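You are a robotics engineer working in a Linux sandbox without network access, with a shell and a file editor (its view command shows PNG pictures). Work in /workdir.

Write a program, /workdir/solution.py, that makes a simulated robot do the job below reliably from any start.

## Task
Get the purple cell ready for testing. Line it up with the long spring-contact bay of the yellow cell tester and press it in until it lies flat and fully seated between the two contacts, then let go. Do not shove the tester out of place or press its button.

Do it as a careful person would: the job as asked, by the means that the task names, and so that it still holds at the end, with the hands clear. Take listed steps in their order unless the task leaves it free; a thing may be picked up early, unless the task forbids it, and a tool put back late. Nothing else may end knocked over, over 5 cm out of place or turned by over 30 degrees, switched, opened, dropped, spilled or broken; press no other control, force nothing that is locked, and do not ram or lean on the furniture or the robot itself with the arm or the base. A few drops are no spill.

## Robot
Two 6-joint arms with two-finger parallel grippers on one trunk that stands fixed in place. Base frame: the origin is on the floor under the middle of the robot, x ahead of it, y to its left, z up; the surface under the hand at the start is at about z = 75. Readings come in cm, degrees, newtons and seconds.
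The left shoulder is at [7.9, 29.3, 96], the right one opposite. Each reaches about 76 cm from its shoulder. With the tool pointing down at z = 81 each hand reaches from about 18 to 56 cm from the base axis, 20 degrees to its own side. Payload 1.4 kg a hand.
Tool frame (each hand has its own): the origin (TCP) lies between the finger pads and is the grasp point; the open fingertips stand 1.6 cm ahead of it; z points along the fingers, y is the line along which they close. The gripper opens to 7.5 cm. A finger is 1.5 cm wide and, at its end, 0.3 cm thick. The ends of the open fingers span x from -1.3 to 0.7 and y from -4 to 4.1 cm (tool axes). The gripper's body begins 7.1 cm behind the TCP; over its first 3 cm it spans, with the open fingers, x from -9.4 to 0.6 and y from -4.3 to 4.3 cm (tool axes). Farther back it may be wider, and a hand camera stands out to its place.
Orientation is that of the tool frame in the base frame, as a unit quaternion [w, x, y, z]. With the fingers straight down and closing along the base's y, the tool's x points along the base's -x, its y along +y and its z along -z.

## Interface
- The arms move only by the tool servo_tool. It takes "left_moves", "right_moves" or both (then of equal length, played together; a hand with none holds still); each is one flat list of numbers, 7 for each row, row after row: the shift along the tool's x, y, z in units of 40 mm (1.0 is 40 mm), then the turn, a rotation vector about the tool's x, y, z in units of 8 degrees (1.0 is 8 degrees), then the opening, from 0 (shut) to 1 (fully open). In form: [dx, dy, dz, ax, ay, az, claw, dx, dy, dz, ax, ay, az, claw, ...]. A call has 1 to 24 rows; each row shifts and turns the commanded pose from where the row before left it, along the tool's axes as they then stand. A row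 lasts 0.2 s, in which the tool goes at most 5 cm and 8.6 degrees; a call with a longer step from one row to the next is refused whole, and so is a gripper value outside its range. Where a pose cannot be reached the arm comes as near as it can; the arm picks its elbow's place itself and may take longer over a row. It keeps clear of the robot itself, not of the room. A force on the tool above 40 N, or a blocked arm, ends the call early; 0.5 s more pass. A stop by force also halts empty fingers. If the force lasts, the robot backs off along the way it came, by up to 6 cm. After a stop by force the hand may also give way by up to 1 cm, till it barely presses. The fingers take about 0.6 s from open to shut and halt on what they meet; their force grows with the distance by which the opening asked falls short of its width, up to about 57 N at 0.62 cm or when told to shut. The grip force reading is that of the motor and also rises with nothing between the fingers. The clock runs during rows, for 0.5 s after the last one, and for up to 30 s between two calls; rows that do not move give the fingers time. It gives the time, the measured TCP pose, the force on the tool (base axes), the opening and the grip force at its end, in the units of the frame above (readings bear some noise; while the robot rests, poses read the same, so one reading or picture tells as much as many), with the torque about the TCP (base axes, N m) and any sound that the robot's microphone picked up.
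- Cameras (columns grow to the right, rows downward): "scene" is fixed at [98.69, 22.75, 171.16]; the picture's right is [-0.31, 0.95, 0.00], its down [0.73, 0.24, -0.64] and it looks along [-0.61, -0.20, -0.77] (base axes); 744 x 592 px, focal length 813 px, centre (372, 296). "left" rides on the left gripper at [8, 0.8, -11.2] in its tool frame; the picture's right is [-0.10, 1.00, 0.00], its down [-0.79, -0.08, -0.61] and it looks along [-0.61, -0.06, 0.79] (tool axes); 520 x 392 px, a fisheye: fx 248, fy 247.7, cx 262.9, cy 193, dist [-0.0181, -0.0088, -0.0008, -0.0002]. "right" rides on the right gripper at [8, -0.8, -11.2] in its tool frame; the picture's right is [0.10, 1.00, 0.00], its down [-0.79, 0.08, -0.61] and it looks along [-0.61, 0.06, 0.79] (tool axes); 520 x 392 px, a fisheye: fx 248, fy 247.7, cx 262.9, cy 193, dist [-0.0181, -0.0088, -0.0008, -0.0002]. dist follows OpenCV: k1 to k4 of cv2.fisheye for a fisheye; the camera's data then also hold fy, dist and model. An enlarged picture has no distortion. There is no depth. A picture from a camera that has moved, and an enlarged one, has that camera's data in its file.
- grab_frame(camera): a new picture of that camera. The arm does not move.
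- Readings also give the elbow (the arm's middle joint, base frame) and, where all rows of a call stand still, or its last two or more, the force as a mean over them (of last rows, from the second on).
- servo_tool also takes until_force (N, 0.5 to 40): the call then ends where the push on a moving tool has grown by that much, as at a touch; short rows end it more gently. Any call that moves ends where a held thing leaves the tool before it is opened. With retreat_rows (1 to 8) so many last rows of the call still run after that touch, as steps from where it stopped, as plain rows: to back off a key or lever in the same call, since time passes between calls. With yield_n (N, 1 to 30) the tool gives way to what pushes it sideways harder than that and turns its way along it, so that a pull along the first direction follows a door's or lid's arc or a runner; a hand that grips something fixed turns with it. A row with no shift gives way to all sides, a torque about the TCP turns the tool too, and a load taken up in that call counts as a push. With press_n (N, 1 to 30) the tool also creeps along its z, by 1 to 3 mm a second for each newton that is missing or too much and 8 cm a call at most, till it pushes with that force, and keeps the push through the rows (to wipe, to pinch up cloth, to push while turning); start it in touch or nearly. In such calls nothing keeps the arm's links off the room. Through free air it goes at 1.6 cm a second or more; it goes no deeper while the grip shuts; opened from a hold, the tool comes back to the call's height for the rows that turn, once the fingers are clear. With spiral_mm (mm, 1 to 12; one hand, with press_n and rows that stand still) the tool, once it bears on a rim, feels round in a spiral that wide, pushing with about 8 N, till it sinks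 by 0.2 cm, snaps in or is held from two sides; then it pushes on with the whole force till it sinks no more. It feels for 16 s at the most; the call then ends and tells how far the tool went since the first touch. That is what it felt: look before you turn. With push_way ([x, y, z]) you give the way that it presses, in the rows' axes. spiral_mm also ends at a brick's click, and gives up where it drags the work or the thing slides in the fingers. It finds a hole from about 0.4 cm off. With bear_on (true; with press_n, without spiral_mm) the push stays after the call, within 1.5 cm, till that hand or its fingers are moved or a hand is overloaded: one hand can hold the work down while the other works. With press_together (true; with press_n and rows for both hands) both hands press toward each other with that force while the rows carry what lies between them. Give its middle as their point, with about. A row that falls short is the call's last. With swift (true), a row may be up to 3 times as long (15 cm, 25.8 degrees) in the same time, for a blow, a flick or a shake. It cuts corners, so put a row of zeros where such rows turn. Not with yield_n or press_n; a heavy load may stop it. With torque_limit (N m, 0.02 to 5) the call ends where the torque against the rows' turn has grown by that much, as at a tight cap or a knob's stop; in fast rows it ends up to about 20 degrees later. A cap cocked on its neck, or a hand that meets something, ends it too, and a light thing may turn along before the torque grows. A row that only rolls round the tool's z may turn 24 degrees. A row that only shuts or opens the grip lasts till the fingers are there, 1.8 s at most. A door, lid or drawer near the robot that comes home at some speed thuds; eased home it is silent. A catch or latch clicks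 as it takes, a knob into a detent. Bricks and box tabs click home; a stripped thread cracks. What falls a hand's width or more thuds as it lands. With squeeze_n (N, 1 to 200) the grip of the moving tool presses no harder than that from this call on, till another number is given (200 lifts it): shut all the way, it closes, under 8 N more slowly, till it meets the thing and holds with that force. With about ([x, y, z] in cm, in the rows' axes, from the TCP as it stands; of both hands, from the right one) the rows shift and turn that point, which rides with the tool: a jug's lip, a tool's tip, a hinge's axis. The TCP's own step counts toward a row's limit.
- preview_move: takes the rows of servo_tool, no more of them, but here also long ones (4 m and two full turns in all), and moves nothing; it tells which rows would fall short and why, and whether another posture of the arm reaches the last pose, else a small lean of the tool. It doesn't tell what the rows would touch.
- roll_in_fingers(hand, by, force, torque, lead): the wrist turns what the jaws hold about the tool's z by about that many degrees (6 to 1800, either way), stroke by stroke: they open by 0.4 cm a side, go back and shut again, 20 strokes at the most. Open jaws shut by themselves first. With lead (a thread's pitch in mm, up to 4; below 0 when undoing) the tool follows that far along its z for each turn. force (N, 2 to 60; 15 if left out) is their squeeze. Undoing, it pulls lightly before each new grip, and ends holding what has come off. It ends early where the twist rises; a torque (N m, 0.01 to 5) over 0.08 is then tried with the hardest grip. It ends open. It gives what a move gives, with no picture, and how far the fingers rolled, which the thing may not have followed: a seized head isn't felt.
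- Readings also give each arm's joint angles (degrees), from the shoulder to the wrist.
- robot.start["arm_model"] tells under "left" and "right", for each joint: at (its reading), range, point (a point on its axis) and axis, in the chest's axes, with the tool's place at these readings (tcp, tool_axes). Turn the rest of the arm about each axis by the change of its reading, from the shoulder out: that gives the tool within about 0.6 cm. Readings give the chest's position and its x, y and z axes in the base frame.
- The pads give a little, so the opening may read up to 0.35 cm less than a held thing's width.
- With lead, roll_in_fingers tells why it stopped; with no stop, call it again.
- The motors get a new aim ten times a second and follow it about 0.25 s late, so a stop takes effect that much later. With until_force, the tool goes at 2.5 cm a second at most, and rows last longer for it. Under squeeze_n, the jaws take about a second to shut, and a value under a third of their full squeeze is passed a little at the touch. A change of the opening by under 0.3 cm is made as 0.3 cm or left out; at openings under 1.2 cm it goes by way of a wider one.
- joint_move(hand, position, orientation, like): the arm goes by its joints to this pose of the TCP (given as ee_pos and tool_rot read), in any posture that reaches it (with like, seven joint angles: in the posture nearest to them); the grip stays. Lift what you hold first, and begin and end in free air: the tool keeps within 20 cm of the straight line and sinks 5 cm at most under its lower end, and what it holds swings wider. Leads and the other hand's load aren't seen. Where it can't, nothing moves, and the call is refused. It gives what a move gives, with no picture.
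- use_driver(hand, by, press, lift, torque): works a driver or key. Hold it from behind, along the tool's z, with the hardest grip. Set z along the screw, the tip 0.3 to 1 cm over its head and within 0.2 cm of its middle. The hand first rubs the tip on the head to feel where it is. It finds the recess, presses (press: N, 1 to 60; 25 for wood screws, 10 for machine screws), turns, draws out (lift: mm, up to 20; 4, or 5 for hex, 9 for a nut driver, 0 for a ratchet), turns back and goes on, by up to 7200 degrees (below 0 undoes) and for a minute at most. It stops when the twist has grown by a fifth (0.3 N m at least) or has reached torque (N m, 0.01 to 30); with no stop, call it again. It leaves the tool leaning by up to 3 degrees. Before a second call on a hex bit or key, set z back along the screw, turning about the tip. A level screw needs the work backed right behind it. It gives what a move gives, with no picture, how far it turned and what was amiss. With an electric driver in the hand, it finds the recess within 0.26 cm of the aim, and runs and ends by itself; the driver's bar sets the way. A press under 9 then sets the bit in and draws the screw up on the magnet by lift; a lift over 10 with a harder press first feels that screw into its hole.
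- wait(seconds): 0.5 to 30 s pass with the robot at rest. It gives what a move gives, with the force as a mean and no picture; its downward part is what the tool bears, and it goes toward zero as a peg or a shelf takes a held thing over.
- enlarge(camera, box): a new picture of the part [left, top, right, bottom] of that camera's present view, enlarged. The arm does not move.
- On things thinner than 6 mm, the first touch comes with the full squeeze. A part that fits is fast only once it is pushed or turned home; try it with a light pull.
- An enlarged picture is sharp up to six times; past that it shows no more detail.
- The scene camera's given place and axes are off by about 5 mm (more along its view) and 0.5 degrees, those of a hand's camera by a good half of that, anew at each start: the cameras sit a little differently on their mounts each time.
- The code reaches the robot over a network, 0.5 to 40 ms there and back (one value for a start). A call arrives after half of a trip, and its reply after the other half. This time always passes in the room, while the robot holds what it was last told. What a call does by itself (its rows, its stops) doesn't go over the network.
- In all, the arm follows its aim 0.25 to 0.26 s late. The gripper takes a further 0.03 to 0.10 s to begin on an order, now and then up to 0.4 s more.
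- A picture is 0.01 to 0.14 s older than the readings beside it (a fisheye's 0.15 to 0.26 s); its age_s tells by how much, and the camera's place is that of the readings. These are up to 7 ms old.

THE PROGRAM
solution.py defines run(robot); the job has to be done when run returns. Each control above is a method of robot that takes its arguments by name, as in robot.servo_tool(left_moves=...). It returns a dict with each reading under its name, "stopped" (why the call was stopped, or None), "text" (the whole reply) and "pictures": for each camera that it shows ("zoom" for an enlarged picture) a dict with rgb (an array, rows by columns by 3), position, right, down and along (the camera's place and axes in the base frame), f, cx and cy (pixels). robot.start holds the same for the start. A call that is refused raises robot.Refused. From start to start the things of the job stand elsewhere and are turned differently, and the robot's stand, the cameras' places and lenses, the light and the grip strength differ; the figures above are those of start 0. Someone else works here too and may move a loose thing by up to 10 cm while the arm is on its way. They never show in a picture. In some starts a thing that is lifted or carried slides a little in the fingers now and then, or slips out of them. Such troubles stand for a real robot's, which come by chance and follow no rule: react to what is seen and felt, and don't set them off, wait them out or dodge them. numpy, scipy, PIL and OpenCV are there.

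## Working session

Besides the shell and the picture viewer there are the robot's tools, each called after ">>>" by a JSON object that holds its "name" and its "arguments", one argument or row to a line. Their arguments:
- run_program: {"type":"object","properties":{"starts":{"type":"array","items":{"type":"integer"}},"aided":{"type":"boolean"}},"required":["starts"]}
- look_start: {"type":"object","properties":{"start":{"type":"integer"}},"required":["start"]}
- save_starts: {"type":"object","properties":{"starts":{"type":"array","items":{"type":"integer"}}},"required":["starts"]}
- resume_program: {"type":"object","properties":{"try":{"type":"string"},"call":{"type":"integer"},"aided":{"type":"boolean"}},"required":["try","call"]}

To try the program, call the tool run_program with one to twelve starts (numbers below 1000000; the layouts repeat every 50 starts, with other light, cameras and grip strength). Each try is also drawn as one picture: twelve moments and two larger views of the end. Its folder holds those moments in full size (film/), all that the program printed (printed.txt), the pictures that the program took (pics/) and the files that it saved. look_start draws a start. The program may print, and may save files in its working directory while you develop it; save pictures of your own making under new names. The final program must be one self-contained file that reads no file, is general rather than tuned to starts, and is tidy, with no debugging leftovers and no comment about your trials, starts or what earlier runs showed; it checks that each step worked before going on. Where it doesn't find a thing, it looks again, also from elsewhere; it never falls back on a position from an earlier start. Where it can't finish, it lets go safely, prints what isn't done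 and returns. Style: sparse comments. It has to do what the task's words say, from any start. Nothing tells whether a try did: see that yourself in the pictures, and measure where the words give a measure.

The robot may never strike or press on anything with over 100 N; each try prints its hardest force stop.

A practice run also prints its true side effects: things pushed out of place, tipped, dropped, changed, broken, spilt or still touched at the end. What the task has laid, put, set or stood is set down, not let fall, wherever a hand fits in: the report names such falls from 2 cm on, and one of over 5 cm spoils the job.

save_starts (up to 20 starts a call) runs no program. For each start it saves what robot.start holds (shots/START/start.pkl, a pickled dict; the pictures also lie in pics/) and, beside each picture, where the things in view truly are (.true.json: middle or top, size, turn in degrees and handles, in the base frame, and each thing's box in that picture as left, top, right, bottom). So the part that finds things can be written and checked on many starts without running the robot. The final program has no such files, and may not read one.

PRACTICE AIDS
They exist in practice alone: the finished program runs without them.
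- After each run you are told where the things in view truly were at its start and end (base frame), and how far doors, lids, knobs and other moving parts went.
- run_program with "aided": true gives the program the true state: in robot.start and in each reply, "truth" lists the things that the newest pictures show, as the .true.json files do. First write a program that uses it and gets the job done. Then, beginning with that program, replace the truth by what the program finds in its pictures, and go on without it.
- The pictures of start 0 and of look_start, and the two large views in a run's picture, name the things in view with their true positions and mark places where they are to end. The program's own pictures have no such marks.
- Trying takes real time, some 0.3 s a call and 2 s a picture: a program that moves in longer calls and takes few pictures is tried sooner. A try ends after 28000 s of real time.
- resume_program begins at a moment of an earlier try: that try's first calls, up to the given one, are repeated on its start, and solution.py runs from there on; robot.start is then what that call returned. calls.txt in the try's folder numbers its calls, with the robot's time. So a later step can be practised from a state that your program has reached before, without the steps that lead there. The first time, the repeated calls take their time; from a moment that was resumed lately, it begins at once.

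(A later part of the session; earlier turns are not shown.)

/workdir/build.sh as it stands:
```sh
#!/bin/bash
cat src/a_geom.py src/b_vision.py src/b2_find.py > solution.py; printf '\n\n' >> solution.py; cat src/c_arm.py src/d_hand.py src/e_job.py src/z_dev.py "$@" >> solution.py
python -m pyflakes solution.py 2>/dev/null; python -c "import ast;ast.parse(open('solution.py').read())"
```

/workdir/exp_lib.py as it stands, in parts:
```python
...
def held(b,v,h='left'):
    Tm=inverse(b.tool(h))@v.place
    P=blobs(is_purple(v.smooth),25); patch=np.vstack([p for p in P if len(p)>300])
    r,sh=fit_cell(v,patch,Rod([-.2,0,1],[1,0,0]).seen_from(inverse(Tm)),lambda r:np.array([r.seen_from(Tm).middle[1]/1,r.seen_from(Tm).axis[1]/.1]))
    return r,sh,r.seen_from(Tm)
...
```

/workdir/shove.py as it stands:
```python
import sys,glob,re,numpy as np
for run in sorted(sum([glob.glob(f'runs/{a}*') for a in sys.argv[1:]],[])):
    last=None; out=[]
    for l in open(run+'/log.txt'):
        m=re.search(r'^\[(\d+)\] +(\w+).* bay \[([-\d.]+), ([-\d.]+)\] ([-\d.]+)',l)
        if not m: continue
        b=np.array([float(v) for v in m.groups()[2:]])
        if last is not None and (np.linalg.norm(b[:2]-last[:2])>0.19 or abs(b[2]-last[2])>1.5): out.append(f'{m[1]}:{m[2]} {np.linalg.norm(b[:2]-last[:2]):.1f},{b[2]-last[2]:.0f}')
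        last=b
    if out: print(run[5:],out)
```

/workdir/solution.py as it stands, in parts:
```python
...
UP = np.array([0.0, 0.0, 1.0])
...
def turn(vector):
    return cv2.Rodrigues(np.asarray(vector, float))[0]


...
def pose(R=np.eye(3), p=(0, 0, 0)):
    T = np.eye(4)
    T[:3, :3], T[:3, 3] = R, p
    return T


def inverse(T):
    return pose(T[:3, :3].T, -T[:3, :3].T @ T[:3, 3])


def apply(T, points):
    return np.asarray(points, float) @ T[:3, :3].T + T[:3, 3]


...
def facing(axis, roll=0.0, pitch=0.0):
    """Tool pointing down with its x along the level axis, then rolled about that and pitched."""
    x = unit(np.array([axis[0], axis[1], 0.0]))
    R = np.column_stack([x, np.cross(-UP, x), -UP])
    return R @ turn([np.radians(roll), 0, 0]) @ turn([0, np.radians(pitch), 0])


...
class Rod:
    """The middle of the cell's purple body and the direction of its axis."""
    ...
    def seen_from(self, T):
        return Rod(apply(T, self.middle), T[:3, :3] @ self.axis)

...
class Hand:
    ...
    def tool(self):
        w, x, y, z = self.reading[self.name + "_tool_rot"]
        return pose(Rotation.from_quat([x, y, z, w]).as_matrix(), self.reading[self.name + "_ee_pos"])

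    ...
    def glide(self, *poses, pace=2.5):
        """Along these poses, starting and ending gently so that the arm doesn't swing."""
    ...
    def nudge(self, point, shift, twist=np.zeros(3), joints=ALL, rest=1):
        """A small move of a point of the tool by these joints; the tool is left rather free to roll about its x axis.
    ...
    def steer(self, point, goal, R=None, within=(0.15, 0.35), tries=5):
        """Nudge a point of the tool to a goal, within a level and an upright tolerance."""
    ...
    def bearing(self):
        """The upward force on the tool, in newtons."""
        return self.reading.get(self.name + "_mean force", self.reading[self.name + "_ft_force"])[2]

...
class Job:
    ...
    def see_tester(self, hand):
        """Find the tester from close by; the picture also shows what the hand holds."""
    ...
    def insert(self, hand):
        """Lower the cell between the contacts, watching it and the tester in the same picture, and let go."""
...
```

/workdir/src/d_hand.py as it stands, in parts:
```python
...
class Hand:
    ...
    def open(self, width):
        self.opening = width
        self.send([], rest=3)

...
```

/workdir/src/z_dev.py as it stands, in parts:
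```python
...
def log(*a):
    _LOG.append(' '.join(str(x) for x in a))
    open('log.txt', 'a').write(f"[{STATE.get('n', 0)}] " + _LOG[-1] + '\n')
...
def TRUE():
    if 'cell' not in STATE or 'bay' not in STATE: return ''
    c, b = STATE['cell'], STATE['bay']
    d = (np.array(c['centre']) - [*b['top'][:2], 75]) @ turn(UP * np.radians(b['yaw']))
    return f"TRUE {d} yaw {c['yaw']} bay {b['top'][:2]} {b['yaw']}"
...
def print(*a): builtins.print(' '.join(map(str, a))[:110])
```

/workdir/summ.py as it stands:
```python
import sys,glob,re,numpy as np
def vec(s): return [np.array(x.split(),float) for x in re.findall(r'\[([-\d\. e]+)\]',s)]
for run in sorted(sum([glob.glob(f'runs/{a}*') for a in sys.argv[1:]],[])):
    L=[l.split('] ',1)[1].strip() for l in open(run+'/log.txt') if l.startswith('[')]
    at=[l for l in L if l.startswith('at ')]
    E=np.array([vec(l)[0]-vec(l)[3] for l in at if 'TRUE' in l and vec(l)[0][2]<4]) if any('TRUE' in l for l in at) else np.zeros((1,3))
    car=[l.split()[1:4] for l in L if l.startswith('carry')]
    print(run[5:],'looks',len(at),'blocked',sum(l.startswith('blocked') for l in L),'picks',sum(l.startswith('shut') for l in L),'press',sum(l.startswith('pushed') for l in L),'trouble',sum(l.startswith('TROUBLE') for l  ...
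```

```bash
cd /workdir; python summ.py 030; python shove.py 030; cat lg.sh; ./lg.sh 030_start35 0 200 | cut -c1-220 | head -90
```

```text
030_start0 looks 10 blocked 0 picks 1 press 1 trouble 0 err [0.   0.   0.04] grip [-1, 0, -5] minshare 0.45
030_start35 looks 20 blocked 1 picks 1 press 2 trouble 0 err [0.01 0.01 0.01] grip [1, -12, -6] minshare 0.39
030_start37 looks 15 blocked 1 picks 1 press 1 trouble 0 err [ 0.12  0.01 -0.08] grip [-1, 12, -12] minshare 0.55
030_start39 looks 16 blocked 1 picks 1 press 1 trouble 0 err [-0.06  0.   -0.09] grip [1, -12, -16] minshare 0.4
030_start51 looks 17 blocked 1 picks 2 press 1 trouble 0 err [0.09 0.01 0.01] grip [1, -24, -7] minshare 0.51
030_start67 looks 17 blocked 0 picks 2 press 1 trouble 0 err [0.1  0.   0.03] grip [1, -20, -4] minshare 0.51
030_start73 looks 9 blocked 0 picks 2 press 1 trouble 0 err [ 0.06 -0.02 -0.02] grip [1, -24, -6] minshare 0.47
030_start77 looks 14 blocked 0 picks 2 press 1 trouble 0 err [ 0.02 -0.01 -0.01] grip [1, -20, -6] minshare 0.45
030_start86 looks 16 blocked 0 picks 2 press 1 trouble 1 err [0.04 0.01 0.06] grip [1, -20, -7] minshare 0.41
030_start35 ['73:on 1.6,3', '77:astride 0.2,0', '79:pushed 1.9,2', '84:on 0.2,1']
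030_start77 ['115:on 0.2,0']
#!/bin/bash
# lg.sh dir [from] [to] [extra filter]
awk -v a=${2:-0} -v b=${3:-9999} '{n=substr($1,2,length($1)-2)+0; if(n>=a&&n<=b)print}' runs/$1/log.txt | grep -v "tester n\|loose share\|POL${4:+\|$4}" | sed 's/ bay \[[^]]*\] [0-9.]*//; s/the commanded pose.*//; s/  */ /g' | cut -c1-170
[2] tester [55.51 7.68 75. ] [ 0.71 0.71 -0. ]
[3] cell [41.03 -5.26 75.75] [ 0.6 0.8 -0. ] 2.2
[3] plan left 1 0 -6 None
[7] cell [41.25 -5.72 76.43] [ 0.59 0.8 -0.02] 3.2
[9] cell [41.21 -5.65 76.37] [ 0.59 0.8 -0.03] 5.1
[12] cell [41.37 -5.42 76.36] [ 0.59 0.81 -0.02] 6.3
[14] down [0. 0. 0.27] [-0.21 0.58 0.22 -0.24 -0.4 -0.52] 0.5
[15] down [ 0.1 -0.12 0.03] [-0.23 0.9 -0. 0.15 -0.43 -0.57] 1.5
[16] down [ 0.02 0.05 -0.36] [-0.18 0.98 -0.12 0.12 -0.42 -0.29] 2.4
[17] down [ 0.01 0.04 -0.39] [-0.15 1.42 -0.14 -0.25 -0.43 -0.27] 2.8
[18] down [ 0.01 0.02 -0.41] [-0.13 1.82 -0.06 -0.69 -0.44 -0.26] 3.5
[20] shut 1.29 [-0.03 -0. -0.33] TRUE [-19.37 1.13 0.7 ] yaw 52.0
[21] held [-0.38 0. 0.72] [ 0.99 0.01 -0.1 ] 0.61 1.29
[25] held [-0.37 -0. 0.67] [ 0.99 0. -0.11] 0.61 1.29
[25] carry 1.0 -12 -6.066967584840193 TRUE [-19.37 0.99 4.6 ] yaw 52.0
[27] held [-0.36 -0.03 0.72] [ 0.99 0. -0.1 ] 0.6 1.29
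[27] at [-0.94 0.77 4.09] [-0. 0.31 0.33] lead [-0.3 -0.81 0.06 -0.43 -0.5 -0.54] -0.95 TRUE [-0.92 0.78 4.1 ] yaw 45.0 None
[29] held [-0.37 0.01 0.68] [ 0.99 0. -0.11] 0.61 1.29
[29] at [0.15 0.02 4.21] [-0. 0.73 -0.21] lead [-0.14 0.8 -0.4 -0.03 -0.47 -0.27] 1.14 TRUE [ 0.14 -0. 4.2 ] yaw 45.0 near
[31] held [-0.37 -0.02 0.66] [ 0.99 0.01 -0.12] 0.57 1.29
[31] at [-0.04 0.07 3.46] [-0. 0.11 0.17] lead [-0.13 0.45 0.06 -0.54 -0.35 -0.17] 0.28 TRUE [-0.07 0.07 3.4 ] yaw 45.0 near
[33] held [-0.37 -0.03 0.68] [ 0.99 0.01 -0.11] 0.55 1.29
[33] at [-0.02 -0.06 2.96] [-0. -0.37 0.29] lead [-0.09 0.86 -0.26 -0.19 -0.28 -0.19] 1.13 TRUE [-0.07 -0.07 3. ] yaw 45.0 sink
[35] held [-0.37 -0.02 0.67] [ 0.99 0.01 -0.11] 0.56 1.29
[35] at [-0.02 -0.06 2.97] [ 0. -0.28 0.3 ] lead [-0.03 1.14 -0.17 -0.36 -0.15 -0.12] 3.16 TRUE [-0.07 -0.07 3. ] yaw 45.0 sink
[37] held [-0.37 -0.04 0.66] [ 0.99 0.01 -0.11] 0.57 1.29
[37] at [ 0. -0.06 2.99] [-0. -0.08 0.28] lead [-0.02 1.43 -0.11 -0.51 -0.08 -0.08] 3.95 TRUE [-0.07 -0.07 2.9 ] yaw 45.0 sink
[37] blocked [ 0. -0.06 2.99] -0.0014832597527856086 [0.09 0. 0.04]
[40] held [-0.37 -0.02 0.7 ] [ 0.99 0.01 -0.11] 0.57 1.29
[40] at [-0.08 0.09 2.99] [ 0. -0.57 0.37] lead [ 0.06 -1.36 0.03 -0. 0.11 0.1 ] -2.2 TRUE [-0.07 0.07 3. ] yaw 45.0 raise
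[42] held [-0.37 -0.01 0.66] [ 0.99 0.01 -0.11] 0.47 1.29
[42] at [-0.07 0.08 3.86] [ 0. -0.28 0.26] lead [-0.07 -1.08 -0.09 0. -0.13 -0.04] -2.06 TRUE [-0.07 0.07 3.8 ] yaw 45.0 raise
[44] held [-0.37 0.01 0.69] [ 0.99 0. -0.11] 0.47 1.29
[44] at [0.03 0.04 3.83] [-0. -0.15 0.02] lead [ 0.04 -0.51 -0.26 -0.05 0.35 0.22] -0.36 TRUE [0. 0. 3.8] yaw 45.0 shift
[46] held [-0.37 0. 0.68] [ 0.99 0.01 -0.12] 0.47 1.29
[46] at [0. 0.12 3.66] [-0. 0.28 0.03] lead [ 0.07 -0.27 -0.76 0.28 0.48 0.24] -0.27 TRUE [-0. 0.14 3.6 ] yaw 45.0 shift
[48] held [-0.37 0.03 0.68] [ 0.99 0.01 -0.11] 0.46 1.29
[48] at [0.04 0.14 3.65] [ 0. 0.01 -0.04] lead [-0.03 -0.17 -0.8 -0.03 0.42 0.16] -0.89 TRUE [-0. 0.14 3.6 ] yaw 45.0 shift
[50] held [-0.37 0.01 0.65] [ 0.99 0. -0.11] 0.47 1.29
[50] at [ 0.19 -0.17 3.41] [-0. 0.21 -0.14] lead [ 0.04 0.84 -0.73 0.12 0.28 0.17] 0.99 TRUE [ 0.21 -0.21 3.4 ] yaw 45.0 sink
[52] held [-0.37 -0.02 0.66] [ 0.99 0. -0.11] 0.47 1.29
[52] at [ 0.19 -0.19 3.42] [ 0. 0.11 -0.14] lead [-0.07 0.27 -0.67 0.63 -0.22 -0.14] -0.45 TRUE [ 0.21 -0.21 3.4 ] yaw 45.0 shift
[54] held [-0.37 -0.01 0.68] [ 0.99 0.01 -0.11] 0.52 1.29
[54] at [0.07 0.12 3.35] [-0. -0.16 0.01] lead [-0.05 -0.01 -0.51 0.2 -0.27 -0.31] -1.14 TRUE [0.07 0.07 3.4 ] yaw 45.0 shift
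[56] held [-0.37 -0.03 0.7 ] [ 0.99 0. -0.11] 0.49 1.29
[56] at [ 0.2 -0.22 3.31] [ 0. 0.11 -0.12] lead [-0.09 1.05 -0.38 0.31 -0.26 -0.19] 2.04 TRUE [ 0.21 -0.21 3.3 ] yaw 45.0 sink
[58] held [-0.37 -0.04 0.72] [ 0.99 0. -0.11] 0.54 1.29
[58] at [ 0.13 -0.08 3.28] [-0. 0.1 0.31] lead [ 0.01 0.46 -0.53 0.58 -0.25 -0.02] -0.15 TRUE [ 0.14 -0.14 3.3 ] yaw 45.0 shift
[60] held [-0.37 0.02 0.69] [ 0.99 0. -0.11] 0.49 1.29
[60] at [0.03 0.19 2.81] [-0. -0.03 0.26] lead [ 0.03 0.63 -0.36 0.11 -0.19 -0.02] 1.19 TRUE [0.07 0.07 2.8 ] yaw 45.0 sink
[62] held [-0.37 -0.02 0.68] [ 0.99 0.01 -0.11] 0.48 1.29
[62] at [ 0.08 -0.06 2.72] [0. 0.08 0.56] lead [ 0.05 0.99 -0.64 0.13 -0.02 -0.01] 1.09 TRUE [0. 0. 2.7] yaw 45.0 sink
[64] held [-0.37 0.01 0.66] [ 0.99 0.01 -0.11] 0.48 1.29
[64] at [ 0.09 -0.09 2.67] [0. 0.27 0.65] lead [ 0.06 1.22 -0.68 0.21 0.08 -0.01] 2.09 TRUE [ 0.07 -0.07 2.7 ] yaw 45.0 sink
[66] held [-0.37 0.01 0.72] [ 0.99 0. -0.1 ] 0.39 1.29
[66] at [ 0.03 -0.01 2.39] [-0. -0.3 0.56] lead [-0.08 1.12 -0.37 -0.07 -0.12 0.01] 1.27 TRUE [0. 0. 2.4] yaw 45.0 sink
[73] free [-0.08 -0.05 2.26] [ 1. -0.02 -0.01] 0.59
[73] cell [55.27 8.58 79.75] [0.68 0.73 0.11] 6.2
[73] on tester [-0.08 -0.05 2.26] [ 1. -0.02 -0.01] 0.64 TRUE [-0.15 -0.13 4.1 ] yaw 47.0
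[77] astride [0.04 0.07 0.75] 1.29 TRUE [-0.21 0.08 5.9 ] yaw 46.0
[78] touch [-0.06 0.02 -0.32] [ 0.01 1.05 -0.83 0.22 0.15 -0.24] 1.9 TRUE [-0.21 0.08 4.8 ] yaw 46.0
[79] pushed [-0.97 1.98 -3.18] [ 0.22 2.6 1.7 2.31 -1.2 0.25] 7.28 1.29 TRUE [-0.01 -0.14 2.2 ] yaw 46.0
[84] free [-0.15 -0.02 2. ] [ 1. -0.06 0.06] 0.87
[84] cell [53.44 9.57 77.74] [0.68 0.73 0.06] 5.5
[84] on tester [-0.09 -0.03 2.08] [ 1. -0.07 0.07] 0.88 TRUE [ 0.06 -0.08 2.2 ] yaw 46.0
[88] astride [-0.01 -0.02 0.64] 0.92 TRUE [ 0.06 -0.08 2.2 ] yaw 46.0
[89] touch [-0.01 0.07 -0.04] [-0.12 0.89 -0.05 -0.34 0.17 -0.22] 1.8 TRUE [ 0.06 -0.08 2.2 ] yaw 46.0
[90] pushed [-0.02 0.78 -0.9 ] [-0.11 4.83 5.74 1.97 -3.11 0.45] 18.69 snap 0.99 TRUE [ 0.06 -0.08 1.9 ] yaw 47.0
[95] free [ 0.01 -0.02 1.95] [ 1. -0.05 0.01] 0.51
[95] cell [53.52 9.7 77.51] [ 0.67 0.74 -0.01] 6.1
[95] on tester [-0.04 -0.02 1.86] [ 1. -0.05 -0.01] 0.78 TRUE [ 0.06 -0.08 1.9 ] yaw 47.0
```

```bash
cd /workdir; grep -n -B14 -A10 TROUBLE runs/030_start86/log.txt | cut -c1-200
```

```text
26-[33]   down [0.06 0.08 1.11] [ 0.01  0.76 -0.07 -0.39  0.37 -0.19] 1.3
27-[34]   down [-0.03 -0.05  0.69] [ 0.02  0.54  0.23 -0.82 -0.24 -0.08] 1.1
28-[35]   down [-0.05 -0.    0.67] [-0.05  1.23  0.09 -1.18 -0.3  -0.05] 3.1
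29-[36]   down [-0.01 -0.01  0.64] [-0.06  1.71  0.17 -1.72 -0.31 -0.05] 4.9
30-[44]   tester n 668
31-[44] tester [56.03  0.9  75.  ] [0.71 0.7  0.  ]
32-[45]   loose share 0.81
33-[45]   POL true groove 1.78 text 1.06
34-[45] cell [38.61 -5.28 75.82] [ 0.65  0.76 -0.01] 6.3
35-[45] plan left 1 0 -6 None
36-[49]   loose share 0.94
37-[49]   POL true groove 0.65 text 0.48
38-[49] cell [38.71 -4.54 75.81] [0.64 0.76 0.05] 5.5
39-[53]   loose share 0.45
40:[53] TROUBLE the cell is not where it was TRUE [-22.34  14.85   0.7 ] yaw 48.0 bay [55.9, 0.6] 45.0
41-[56]   tester n 671
42-[56] tester [56.03  0.9  75.  ] [ 0.71  0.7  -0.  ]
43-[57]   loose share 0.84
44-[57]   POL true groove 1.75 text 1.08
45-[57] cell [29.67 -4.39 75.74] [ 0.66  0.75 -0.01] 2.8
46-[57] plan left 1 0 -6 None
47-[59]   loose share 0.78
48-[59]   POL true groove 1.01 text 0.04
49-[59] cell [30.04 -3.62 75.73] [0.66 0.75 0.03] 3.0
50-[61]   loose share 0.82
```

```bash
cd /workdir; awk '{n=substr($1,2,length($1)-2)+0; if(n>=63&&n<=86)print}' runs/030_start35/trace.txt | sed 's/  */ /g' | cut -c1-230; sed -n 64,84p runs/030_start35/calls.txt | cut -c1-260; ls runs/030_start35/pics | tail -20; ls runs/030_start35/film
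```

```text
[63] l t 63.1 aim [56.5 8.23 78.1 ] gap [-0.1 0.01 -0.8 ] [ 0.39 0.66 -0.05] q [ 24.3 59.9 58.8 51. 79.2 -109.9] F [-0.9, 0.0, 0.6] w 1.29 
[65] l t 64.6 aim [56.45 8.3 77.8 ] gap [-0.09 0.08 -0.84] [0.17 0.68 0.07] q [ 24.3 60.4 58.4 51.2 79.2 -109.9] F [-7.3, 3.8, 2.1] w 1.29 
[67] l t 66.0 aim [56.54 8.22 78.64] gap [-0.04 0.01 0.02] [ 0.11 0.04 -0. ] q [ 24.3 60.3 58.7 50.8 79.2 -109.9] F [-1.7, 1.1, 0.8] w 1.29 
[68] l t 67.4 aim [56.54 8.22 78.64] gap [-0.3 0.13 -0.07] [0.46 0.69 0.04] q [ 24.3 60.2 58.8 50.1 79.1 -110. ] F [5.2, -2.2, 0.2] w 2.08 
[69] l t 68.5 aim [56.69 8.34 80.37] gap [ 0.4 -0.1 1.34] [-0.4 -1.21 -0.06] q [ 24.2 59.5 59. 51.8 79.2 -110. ] F [-1.4, -0.3, -2.6] w 2.08 
[70] l t 70.0 aim [57.01 8.39 81.88] gap [ 0.41 -0.17 1.14] [-0.68 -1.05 -0.12] q [ 23.9 57.6 59.1 52.6 78.8 -110.1] F [4.6, -3.3, -1.6] w 2.08 
[71] l t 71.4 aim [57.01 8.39 81.88] gap [ 0.52 -0.19 1.16] [-0.82 -1.34 -0.04] q [ 23.9 57.6 59.1 52.8 78.8 -110.1] F [0.6, -0.9, -2.5] w 3.5 
[72] l t 73.3 aim [56.42 8.08 81.3 ] gap [ 0.2 -0.18 0.54] [ 0.04 -0.78 0.26] q [ 26.6 57.6 59.4 52.4 85.9 -107.5] F [1.2, 0.0, -1.2] w 3.5 
[74] l t 76.1 aim [55.42 8.85 83.42] gap [ 0.17 -0.1 1.06] [ 0.16 -0.6 -0.04] q [ 26.6 54.9 60.5 55.4 86.6 -107.3] F [5.1, -2.9, -1.1] w 3.5 
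[75] l t 77.0 aim [55.21 8.82 83.39] gap [ 0.22 -0.26 1.11] [-0.34 -0.8 -0.36] q [ 26.5 54.9 60.5 56.2 86.3 -107.5] F [4.5, -1.8, -1.9] w 3.5 
[76] l t 79.5 aim [55.21 8.82 83.39] gap [ 0.29 -0.28 0.83] [-0.52 -0.99 -0.2 ] q [ 26.5 54.9 59.8 57.2 86.3 -107.6] F [1.3, -0.2, 0.3] w 1.29 
[77] l t 80.7 aim [55.2 8.96 81.78] gap [ 0.07 -0.02 -0.55] [ 0.32 0.27 -0.22] q [ 26.6 55. 60.2 56. 86.7 -107.6] F [-2.7, 1.3, 0.6] w 1.29 
[78] l t 82.0 aim [55.3 8.94 80.73] gap [ 0.09 -0.01 -0.53] [ 0.36 0.3 -0.22] q [ 26.6 56.3 60.3 55. 86.7 -107.6] F [-1.7, 1.6, 1.9] w 1.29 
[79] l t 84.5 aim [50.9 10.46 75.06] gap [-2.67 0.71 -3.22] [ 1.86 6.47 -0.04] q [ 26.4 59.2 60.8 56.7 86.1 -107.6] F [-3.5, 1.9, 7.0] w 1.29 
[80] l t 86.5 aim [53.57 9.75 78.28] gap [-0.19 -0.05 -0.22] [-0.01 0.62 -0.03] q [ 26.3 59. 60.8 56.4 86.3 -107.6] F [1.8, -1.0, 0.0] w 1.29 
[81] l t 87.8 aim [53.82 9.66 80.28] gap [ 0.26 -0.32 1.25] [-0.89 -1.21 0. ] q [ 26.3 58.4 60.7 57.7 86.3 -107.6] F [3.9, -1.3, 0.4] w 1.29 
[82] l t 89.1 aim [53.89 9.63 81.54] gap [ 0.46 -0.36 1.41] [-0.86 -1.39 -0.01] q [ 26.2 56.7 61.2 58.4 86. -107.6] F [2.5, -1.7, -0.3] w 1.29 
[83] l t 90.4 aim [53.89 9.63 81.54] gap [ 0.26 -0.26 0.89] [-0.55 -0.64 -0.04] q [ 26.2 56.1 61.4 58.1 86. -107.6] F [4.6, -1.8, -1.7] w 3.5 
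[85] l t 92.3 aim [54.18 10.2 81.54] gap [ 0.33 -0.12 0.88] [-0.58 -0.7 -0.14] q [ 25.7 56.1 61.3 58.1 86. -108. ] F [-0.8, 0.6, -2.2] w 3.5 
[86] l t 93.2 aim [54.25 10.33 81.54] gap [ 0.33 -0.14 0.86] [-0.58 -0.72 -0.24] q [ 25.5 56.1 61.3 58.2 86. -108.2] F [2.1, -2.2, -3.3] w 3.5 
64 63.2 s enlarge
65 64.6 s servo_tool
66 64.6 s enlarge
67 66.0 s servo_tool
68 67.4 s servo_tool
69 68.5 s servo_tool
70 70.0 s servo_tool
71 71.4 s servo_tool
72 73.3 s servo_tool
73 73.3 s enlarge
74 76.1 s servo_tool
75 77.0 s servo_tool
76 79.5 s servo_tool
77 80.7 s servo_tool
78 82.0 s servo_tool
79 84.5 s servo_tool
80 86.5 s servo_tool
81 87.8 s servo_tool
82 89.1 s servo_tool
83 90.4 s servo_tool
84 90.5 s enlarge
062_zoom.json
062_zoom.png
064_zoom.json
064_zoom.png
067_zoom.json
067_zoom.png
069_zoom.json
069_zoom.png
071_zoom.json
071_zoom.png
073_zoom.json
073_zoom.png
076_zoom.json
076_zoom.png
084_zoom.json
084_zoom.png
098_zoom.json
098_zoom.png
112_zoom.json
112_zoom.png
00_0s.png
01_14s.png
02_19s.png
03_35s.png
04_47s.png
05_59s.png
06_65s.png
07_76s.png
08_88s.png
09_98s.png
10_105s.png
11_113s.png
```

View /workdir/runs/030_start35/film.png

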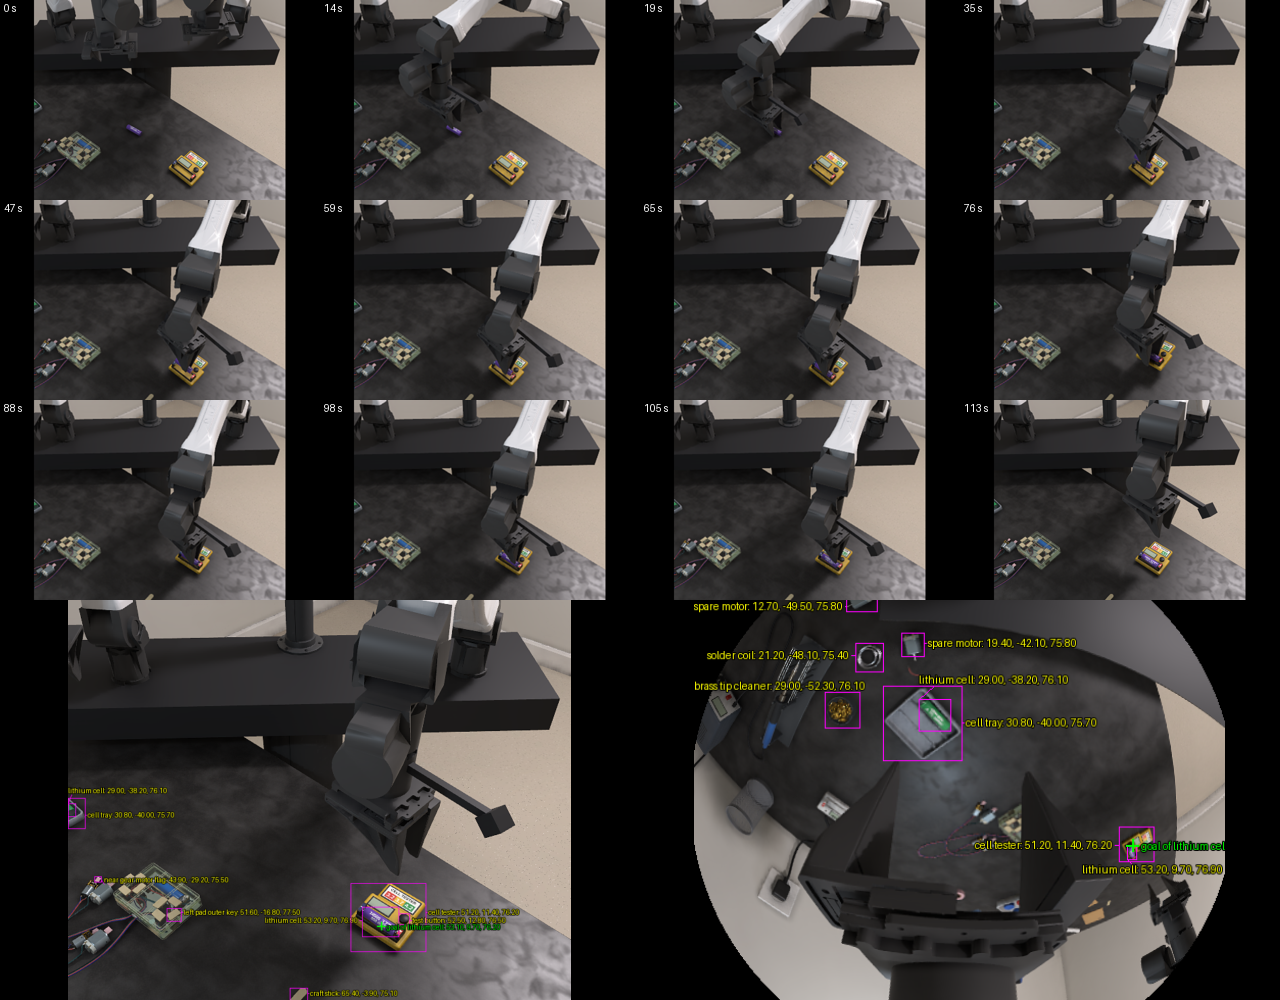

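```bash
cd /workdir; python - <<'E'
from PIL import Image
d='runs/030_start35/'
ims=[Image.open(d+'pics/'+n).convert('RGB') for n in ('073_zoom.png','076_zoom.png','084_zoom.png','098_zoom.png')]
f=Image.open(d+'film/07_76s.png').convert('RGB'); print(f.size,[i.size for i in ims])
w,h=f.size
ims.append(f.crop((int(w*.5),int(h*.55),int(w*.85),int(h*.98))))
f=Image.open(d+'film/06_65s.png').convert('RGB')
ims.append(f.crop((int(w*.5),int(h*.55),int(w*.85),int(h*.98))))
S=Image.new('RGB',(1500,1000))
for k,i in enumerate(ims):
    i=i.resize((500,int(500*i.size[1]/i.size[0])),Image.LANCZOS); S.paste(i,((k%3)*500,(k//3)*500))
S.save('pics/m.png')
E
```

```text
(640, 400) [(520, 520), (520, 520), (520, 520), (520, 520)]
```

View /workdir/pics/m.png

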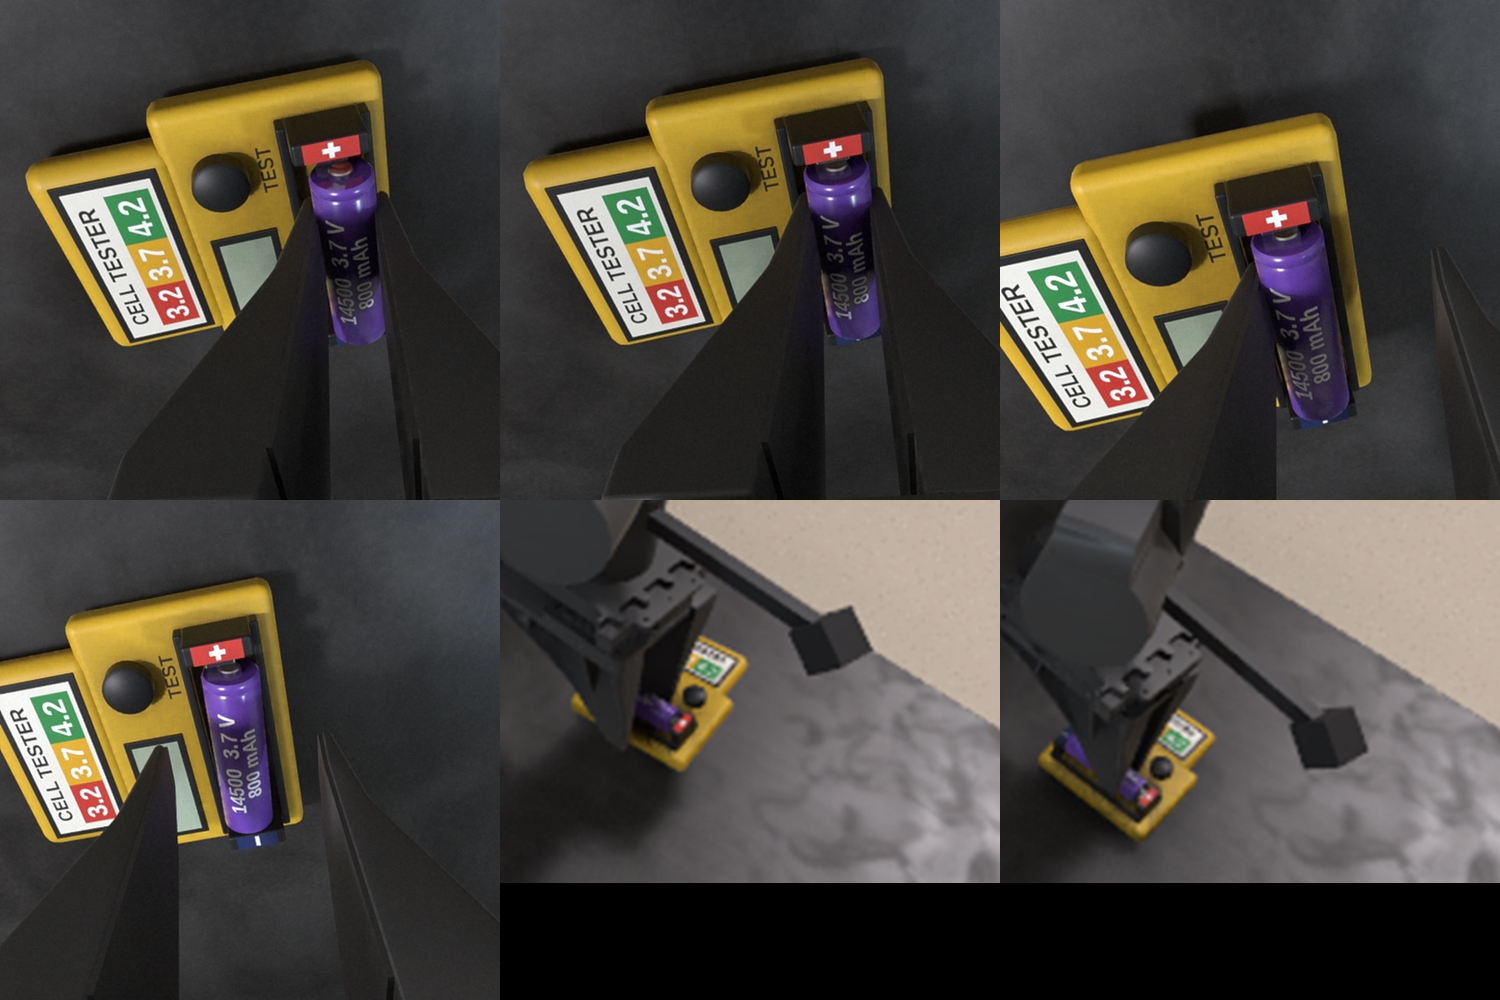

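```bash
cd /workdir; cat > rel.py <<'E'
import sys,glob,re,numpy as np
def vec(s): return np.array([float(x) for x in s.split()])
rows=[]
for p in sys.argv[1:]:
  for d in sorted(glob.glob(f'runs/{p}_start*')):
    L=open(d+'/log.txt').read().splitlines()
    roll=None;last=None;held=None;prev=None;pick=None
    for l in L:
        m=re.search(r'\] plan \w+ (-?\d+) (-?\d+) (-?\d+)',l)
        if m: pick=int(m[2])
        m=re.search(r'\] carry (\S+) (-?\d+) (\S+)',l)
        if m: roll=int(m[2]);pitch=float(m[3])
        m=re.search(r'held \[([^]]*)\]',l)
        if m: held=vec(m[1])
        m=re.search(r'\] at \[([^]]*)\].*TRUE \[([^]]*)\] yaw \S+ bay \[([^]]*)\] (\S+)',l)
        if m: prev=last; last=(vec(m[1]),vec(m[2]),vec(m[3].replace(',','')),float(m[4]))
        m=re.search(r'on tester \[([^]]*)\].*TRUE \[([^]]*)\] yaw \S+ bay \[([^]]*)\] (\S+)',l)
        if m and last:
            b=vec(m[3].replace(',',''))
            print(d[5:].ljust(12),'pickroll',str(pick).rjust(3),'roll',str(roll).rjust(3),'pitch %3d'%pitch,'heldz %.2f'%held[2],'prev %.2f'%(prev[0][2] if prev else 0),'sighted %.2f true %.1f y %.2f'%(last[0][2],last[1][2],last[0][1]),'after %.1f'%vec(m[2])[2],'moved %.1f %d'%(np.linalg.norm(b-last[2]),float(m[4])-last[3]))
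            last=None
E
python rel.py 025 026 027 028 029 030 | sort -k11,11n -k13,13n
```

```text
028_start66  pickroll   0 roll   0 pitch  -5 heldz 1.18 prev 2.32 sighted 2.24 true 2.4 y -0.02 after 2.4 moved 0.0 0
028_start19  pickroll   0 roll   8 pitch  -4 heldz 1.48 prev 2.40 sighted 2.20 true 2.4 y -0.00 after 2.4 moved 0.0 0
028_start28  pickroll   0 roll -12 pitch -12 heldz 0.92 prev 2.42 sighted 2.34 true 2.5 y 0.03 after 2.5 moved 0.1 0
028_start20  pickroll   4 roll  -8 pitch  -5 heldz 0.96 prev 2.45 sighted 2.34 true 3.2 y -0.02 after 2.4 moved 0.1 0
027_start15  pickroll   0 roll   0 pitch  -6 heldz 1.17 prev 2.51 sighted 2.38 true 2.4 y -0.01 after 2.4 moved 0.0 0
026_start11  pickroll   0 roll   0 pitch  -5 heldz 0.83 prev 2.55 sighted 2.33 true 2.4 y -0.01 after 2.4 moved 0.0 0
029_start80  pickroll   0 roll  12 pitch -12 heldz 1.30 prev 2.55 sighted 2.46 true 2.5 y 0.02 after 2.5 moved 0.0 0
030_start0   pickroll   0 roll   0 pitch  -5 heldz 1.27 prev 2.56 sighted 2.42 true 2.4 y 0.03 after 2.4 moved 0.0 0
027_start34  pickroll   4 roll  -8 pitch -11 heldz 1.10 prev 2.58 sighted 2.59 true 2.5 y 0.12 after 2.5 moved 0.0 0
027_start19  pickroll   0 roll   8 pitch  -5 heldz 1.48 prev 2.59 sighted 2.45 true 2.4 y 0.02 after 2.4 moved 0.0 0
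025_start25  pickroll   0 roll  12 pitch  24 heldz 1.43 prev 2.60 sighted 2.36 true 2.5 y -0.06 after 2.5 moved 0.0 0
027_start12  pickroll   0 roll   0 pitch  -6 heldz 1.14 prev 2.61 sighted 2.38 true 2.5 y -0.12 after 2.5 moved 0.0 0
027_start20  pickroll   0 roll  -8 pitch  -6 heldz 0.99 prev 2.63 sighted 2.44 true 2.4 y -0.04 after 2.4 moved 0.0 0
025_start14  pickroll   0 roll   0 pitch  13 heldz 1.18 prev 2.65 sighted 2.33 true 2.5 y 0.14 after 2.6 moved 0.0 0
027_start28  pickroll   0 roll -12 pitch -13 heldz 1.01 prev 2.65 sighted 2.39 true 2.5 y 0.16 after 2.5 moved 0.0 0
027_start29  pickroll   0 roll   8 pitch  -6 heldz 1.07 prev 2.65 sighted 2.60 true 2.5 y 0.09 after 2.5 moved 0.0 0
029_start83  pickroll   0 roll   8 pitch  -6 heldz 1.22 prev 2.66 sighted 2.57 true 2.4 y 0.07 after 2.4 moved 0.0 0
030_start35  pickroll   0 roll -12 pitch  -6 heldz 0.72 prev 2.67 sighted 2.39 true 2.4 y -0.01 after 4.1 moved 1.6 3
025_start2   pickroll  -4 roll  12 pitch -12 heldz 1.26 prev 2.67 sighted 2.49 true 2.5 y -0.04 after 2.4 moved 0.4 1
029_start76  pickroll   0 roll  -8 pitch  -9 heldz 1.24 prev 2.68 sighted 2.42 true 2.5 y 0.02 after 2.5 moved 0.0 0
030_start77  pickroll   0 roll -20 pitch  -5 heldz 1.63 prev 2.70 sighted 2.54 true 2.5 y -0.10 after 2.3 moved 0.0 0
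026_start31  pickroll   0 roll -24 pitch  -6 heldz 0.50 prev 2.71 sighted 2.45 true 2.5 y 0.02 after 2.5 moved 0.1 0
029_start82  pickroll   0 roll  -8 pitch  -6 heldz 1.31 prev 2.71 sighted 2.50 true 2.5 y -0.07 after 2.5 moved 0.0 0
025_start18  pickroll   0 roll  16 pitch  13 heldz 1.42 prev 2.72 sighted 2.43 true 2.6 y 0.16 after 2.6 moved 0.0 0
025_start6   pickroll   0 roll  -8 pitch -12 heldz 1.11 prev 2.72 sighted 2.46 true 2.6 y 0.03 after 2.5 moved 0.0 0
028_start13  pickroll   0 roll  16 pitch  -7 heldz 1.73 prev 2.73 sighted 2.39 true 2.4 y -0.01 after 2.4 moved 0.2 0
026_start17  pickroll   0 roll -24 pitch  -5 heldz 0.43 prev 2.73 sighted 2.50 true 2.4 y -0.03 after 2.4 moved 0.0 0
026_start9   pickroll  -4 roll  -4 pitch  -6 heldz 1.03 prev 2.77 sighted 2.41 true 2.5 y 0.07 after 2.5 moved 0.0 0
026_start24  pickroll   8 roll  12 pitch -12 heldz 1.66 prev 2.81 sighted 2.46 true 2.5 y 0.07 after 2.5 moved 0.0 0
030_start86  pickroll   0 roll -20 pitch  -7 heldz 1.10 prev 2.81 sighted 2.57 true 2.5 y -0.01 after 2.5 moved 0.1 1
027_start38  pickroll  -4 roll -16 pitch   0 heldz 1.22 prev 2.83 sighted 2.54 true 2.5 y -0.03 after 2.5 moved 0.2 0
030_start51  pickroll   0 roll -24 pitch  -7 heldz 0.85 prev 2.83 sighted 2.65 true 2.6 y 0.12 after 2.5 moved 0.1 0
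026_start21  pickroll   0 roll  16 pitch -11 heldz 1.12 prev 2.85 sighted 2.45 true 2.5 y 0.17 after 2.5 moved 0.0 0
029_start20  pickroll   0 roll  -8 pitch  -6 heldz 0.74 prev 2.91 sighted 2.47 true 2.5 y 0.02 after 2.5 moved 0.0 0
026_start13  pickroll   0 roll  16 pitch  -6 heldz 1.63 prev 2.96 sighted 2.42 true 2.5 y 0.02 after 2.4 moved 0.2 0
030_start67  pickroll   0 roll -20 pitch  -3 heldz 1.45 prev 2.97 sighted 2.45 true 2.4 y -0.08 after 2.4 moved 0.1 -1
030_start39  pickroll   0 roll -12 pitch -16 heldz 1.84 prev 2.98 sighted 2.45 true 2.6 y 0.00 after 2.5 moved 0.0 0
030_start73  pickroll   0 roll -24 pitch  -6 heldz 0.91 prev 2.98 sighted 2.48 true 2.5 y -0.00 after 2.5 moved 0.1 0
026_start8   pickroll   8 roll  20 pitch  -6 heldz 0.59 prev 3.05 sighted 2.50 true 2.5 y 0.08 after 2.5 moved 0.3 -1
028_start72  pickroll   0 roll   0 pitch   0 heldz 0.79 prev 3.18 sighted 2.55 true 2.4 y 0.07 after 2.4 moved 0.1 0
030_start37  pickroll   0 roll  12 pitch -11 heldz 1.35 prev 3.20 sighted 2.43 true 2.5 y 0.16 after 2.5 moved 0.0 0
025_start7   pickroll   0 roll -44 pitch -18 heldz 1.15 prev 3.53 sighted 2.67 true 2.8 y 0.22 after 2.5 moved 0.1 0
```

```bash
cd /workdir; cat > slides.py <<'E'
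import sys,glob,re,numpy as np
np.set_printoptions(precision=2,suppress=True)
def vec(s): return np.array([float(x) for x in s.split()])
for p in sys.argv[1:]:
  for d in sorted(glob.glob(f'runs/{p}_start*')):
    try: L=open(d+'/log.txt').read().splitlines()
    except: continue
    last=None
    for l in L:
        if '] shut' in l: last=None
        if 'STOPPED' in l or 'TROUBLE' in l: print(d[5:],l[:120])
        m=re.search(r'\[(\d+)\]\s+held \[([^]]*)\] \[([^]]*)\] (\S+) (\S+)',l)
        if m:
            h=(vec(m[2]),vec(m[3]),m[4],m[5])
            if last and (np.linalg.norm(h[0]-last[0])>0.2 or np.linalg.norm(h[1]-last[1])>0.07): print(d[5:],m[1],'d',h[0]-last[0],'axis',h[1]-last[1],'share',last[2],h[2],'w',last[3],h[3])
            last=h
E
python slides.py 025 026 027 028 029 030 | head -90
```

```text
025_start14 30 d [-0.29 -0.03  0.08] axis [ 0.02  0.01 -0.1 ] share 0.41 0.34 w 1.29 1.29
025_start18 32 d [ 0.03  0.1  -0.24] axis [-0.02  0.    0.09] share 0.41 0.3 w 1.31 1.31
025_start18 42 d [-0.35 -0.07  0.38] axis [ 0.   -0.01 -0.01] share 0.32 0.33 w 1.31 1.31
025_start18 71 d [ 0.   -0.01 -0.08] axis [-0.01  0.    0.08] share 0.36 0.32 w 1.31 1.31
025_start18 73 d [0.   0.   0.08] axis [ 0.01  0.   -0.08] share 0.32 0.39 w 1.31 1.31
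025_start25 [10] TROUBLE the cell is not where it was TRUE [-16.55   5.09   0.7 ] yaw -95.0 bay [48.9, 7.7] 45.0
025_start25 [19] TROUBLE the cell is not where it was TRUE [-16.55   5.09   0.7 ] yaw -95.0 bay [48.9, 7.7] 45.0
025_start25 51 d [-0.13  0.03  0.22] axis [-0.06  0.    0.14] share 0.46 0.28 w 1.29 1.29
025_start25 53 d [ 0.03  0.03 -0.15] axis [ 0.05  0.01 -0.13] share 0.28 0.45 w 1.29 1.29
025_start25 103 d [ 0.69 -0.04  1.33] axis [ 0.19 -0.05  1.13] share 0.24 0.5 w 1.29 1.29
025_start25 108 d [0.18 0.03 0.18] axis [0.05 0.01 0.05] share 0.5 0.47 w 1.29 1.29
025_start25 114 d [ 0.   -0.03  0.  ] axis [ 0.06 -0.02  0.05] share 0.32 0.44 w 1.29 1.29
025_start25 118 d [0.09 0.03 0.09] axis [0.12 0.02 0.09] share 0.28 0.58 w 1.29 1.29
025_start25 [120] TROUBLE the cell is not to be seen in the fingers TRUE [-1.2  -0.07  5.6 ] yaw 43.0 bay [48.9, 7.7] 45.0
025_start25 126 d [-0.48 -0.04  0.83] axis [-0.04 -0.01 -0.02] share 0.58 0.35 w 1.29 1.29
025_start25 [128] TROUBLE the cell is not to be seen in the fingers TRUE [-2.05  0.21  6.7 ] yaw 42.0 bay [48.9, 7.7] 45.0
025_start25 133 d [-0.24 -0.02 -0.17] axis [-0.08 -0.02 -0.07] share 0.35 0.25 w 1.29 1.29
025_start25 139 d [-0.11  0.   -0.07] axis [-0.05  0.03 -0.04] share 0.35 0.28 w 1.29 1.29
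025_start25 [255] TROUBLE the cell is not to be seen in the fingers TRUE [-1.7   0.14  4.8 ] yaw 56.0 bay [48.9, 7.7] 45.0
025_start25 262 d [ 0.6  -0.06 -0.61] axis [ 0.1  -0.03  0.08] share 0.26 0.45 w 1.29 1.29
025_start7 27 d [ 0.07 -0.02  0.36] axis [-0.03  0.02 -0.11] share 0.64 0.61 w 1.31 1.28
025_start7 30 d [-0.05  0.06 -0.12] axis [0.02 0.   0.09] share 0.61 0.46 w 1.28 1.28
026_start17 [13] TROUBLE the cell is not where it was TRUE [-9.69  0.21  0.7 ] yaw 95.0 bay [59.5, 4.2] 45.0
026_start9 27 d [0.01 0.02 0.1 ] axis [0.01 0.   0.07] share 0.64 0.47 w 1.28 1.28
027_start12 [58] STOPPED stopped in row 8 (left hand): the held thing left the tool; the commanded pose is now the measured one None
027_start15 27 d [-0.03  0.01 -0.2 ] axis [0.   0.   0.03] share 0.63 0.64 w 1.29 1.29
027_start20 [249] TROUBLE the cell would not line up with the bay TRUE [0.  0.  2.7] yaw 43.0 bay [52.2, 3.8] 43.0
027_start34 [8] TROUBLE the cell is not where it was TRUE [-12.16  -1.7    0.7 ] yaw 180.0 bay [52.4, 4.2] 45.0
028_start19 38 d [ 0.02 -0.07  0.19] axis [0. 0. 0.] share 0.64 0.74 w 1.3 1.3
028_start20 152 d [-0.16 -0.04  0.3 ] axis [0.   0.   0.06] share 0.49 0.53 w 1.31 1.31
029_start20 [27] STOPPED stopped in row 3 (left hand): the held thing left the tool; the commanded pose is now the measured one None
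029_start20 [27] TROUBLE the left arm did not finish a move (stopped in row 3 (left hand): the held thing left the tool; the command
029_start20 [95] STOPPED stopped in row 5 (left hand): the held thing left the tool; the commanded pose is now the measured one None
029_start76 [60] STOPPED stopped in row 10 (left hand): the held thing left the tool; the commanded pose is now the measured one Non
029_start83 39 d [-0.03  0.07 -0.23] axis [ 0.   -0.01  0.03] share 0.67 0.49 w 1.29 1.29
029_start83 55 d [ 0.02 -0.03  0.08] axis [-0.01  0.   -0.13] share 0.57 0.33 w 1.29 1.29
029_start83 58 d [ 0.    0.07 -0.24] axis [0.   0.   0.08] share 0.33 0.52 w 1.29 1.29
030_start0 [62] STOPPED stopped in row 3 (left hand): the held thing left the tool; the commanded pose is now the measured one None
030_start37 27 d [ 0.06 -0.05  0.27] axis [ 0.    0.01 -0.01] share 0.66 0.67 w 1.3 1.28
030_start77 29 d [ 0.17  0.05 -0.16] axis [ 0.    0.   -0.03] share 0.51 0.61 w 1.3 1.3
030_start86 [53] TROUBLE the cell is not where it was TRUE [-22.34  14.85   0.7 ] yaw 48.0 bay [55.9, 0.6] 45.0
```

```bash
cd /workdir; cat > /tmp/exp1.py <<'E'
def _setup(robot):
    job = Job(robot); hand = job.hands[0]
    hand.opening = 0
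    hand.held = Rod([-0.37, 0.01, 0.7], [0.99, 0, -0.105]); hand.gauged = hand.held.middle
    hand.tips = np.array([-0.3, 0, 1.36])
    cell = hand.held.seen_from(hand.tool)
    R = turn(UP * np.radians(45))
    job.tester = pose(R, cell.middle - R @ [0, 0, 2.4])
    job.see_tester(hand)
    return job, hand
def _state(job, hand, what):
    job.see_tester(hand)
    Ti = inverse(job.tester) @ hand.tool
    log(what, 'tester', job.tester[:3, 3], 'up', job.tester[:3, 2], 'tips', apply(Ti, hand.tips), 'roll %.1f' % np.degrees(np.arcsin(Ti[2, 1])), hand.width, hand.bearing(), TRUE())
def _run(robot):
    job, hand = _setup(robot)
    _state(job, hand, 'start')
    hand.held = None
    hand.open(2.1)
    _state(job, hand, 'open')
    start, back = apply(hand.tool, hand.tips), -hand.tool[:3, 2]
    for rise in (0.9,):
        hand.nudge(hand.tips, start + rise * back - apply(hand.tool, hand.tips))
        _state(job, hand, 'rise')
    for k in range(2):
        hand.steer(hand.tips, start, None, (0.15, 0.15), 3)
        _state(job, hand, 'down')
        low = np.sign(-hand.tool[2, 1])
        point = hand.tips + [0, low * 1.2, -0.2]
        spot = apply(hand.tool, point)
        R = hand.tool[:3, :3] @ turn([np.radians(12) * low, 0, 0])
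        log('R', R[2], hand.tool[2, :3])
        hand.glide(pose(R, apply(hand.aim, point) - R @ point), pace=1.0)
        _state(job, hand, 'leaned')
        start, back = apply(hand.tool, hand.tips), -hand.tool[:3, 2]
        for rise in (0.9,):
            hand.nudge(hand.tips, start + rise * back - apply(hand.tool, hand.tips))
            _state(job, hand, 'rise')
        break
    hand.nudge(hand.tips, start + 1.9 * back - apply(hand.tool, hand.tips))
    _state(job, hand, 'rise')
E
./build.sh /tmp/exp1.py; python - <<'E'
import numpy as np, sys
sys.path.insert(0,'/workdir')
import solution as s
R=s.facing([1,1,0],-12,0); print(R[2]); low=np.sign(-R[2,1]); print(low,(R@s.turn([np.radians(12)*low,0,0]))[2])
E
```

```text
[ 0.    0.21 -0.98]
-1.0 [ 0.    0.41 -0.91]
```

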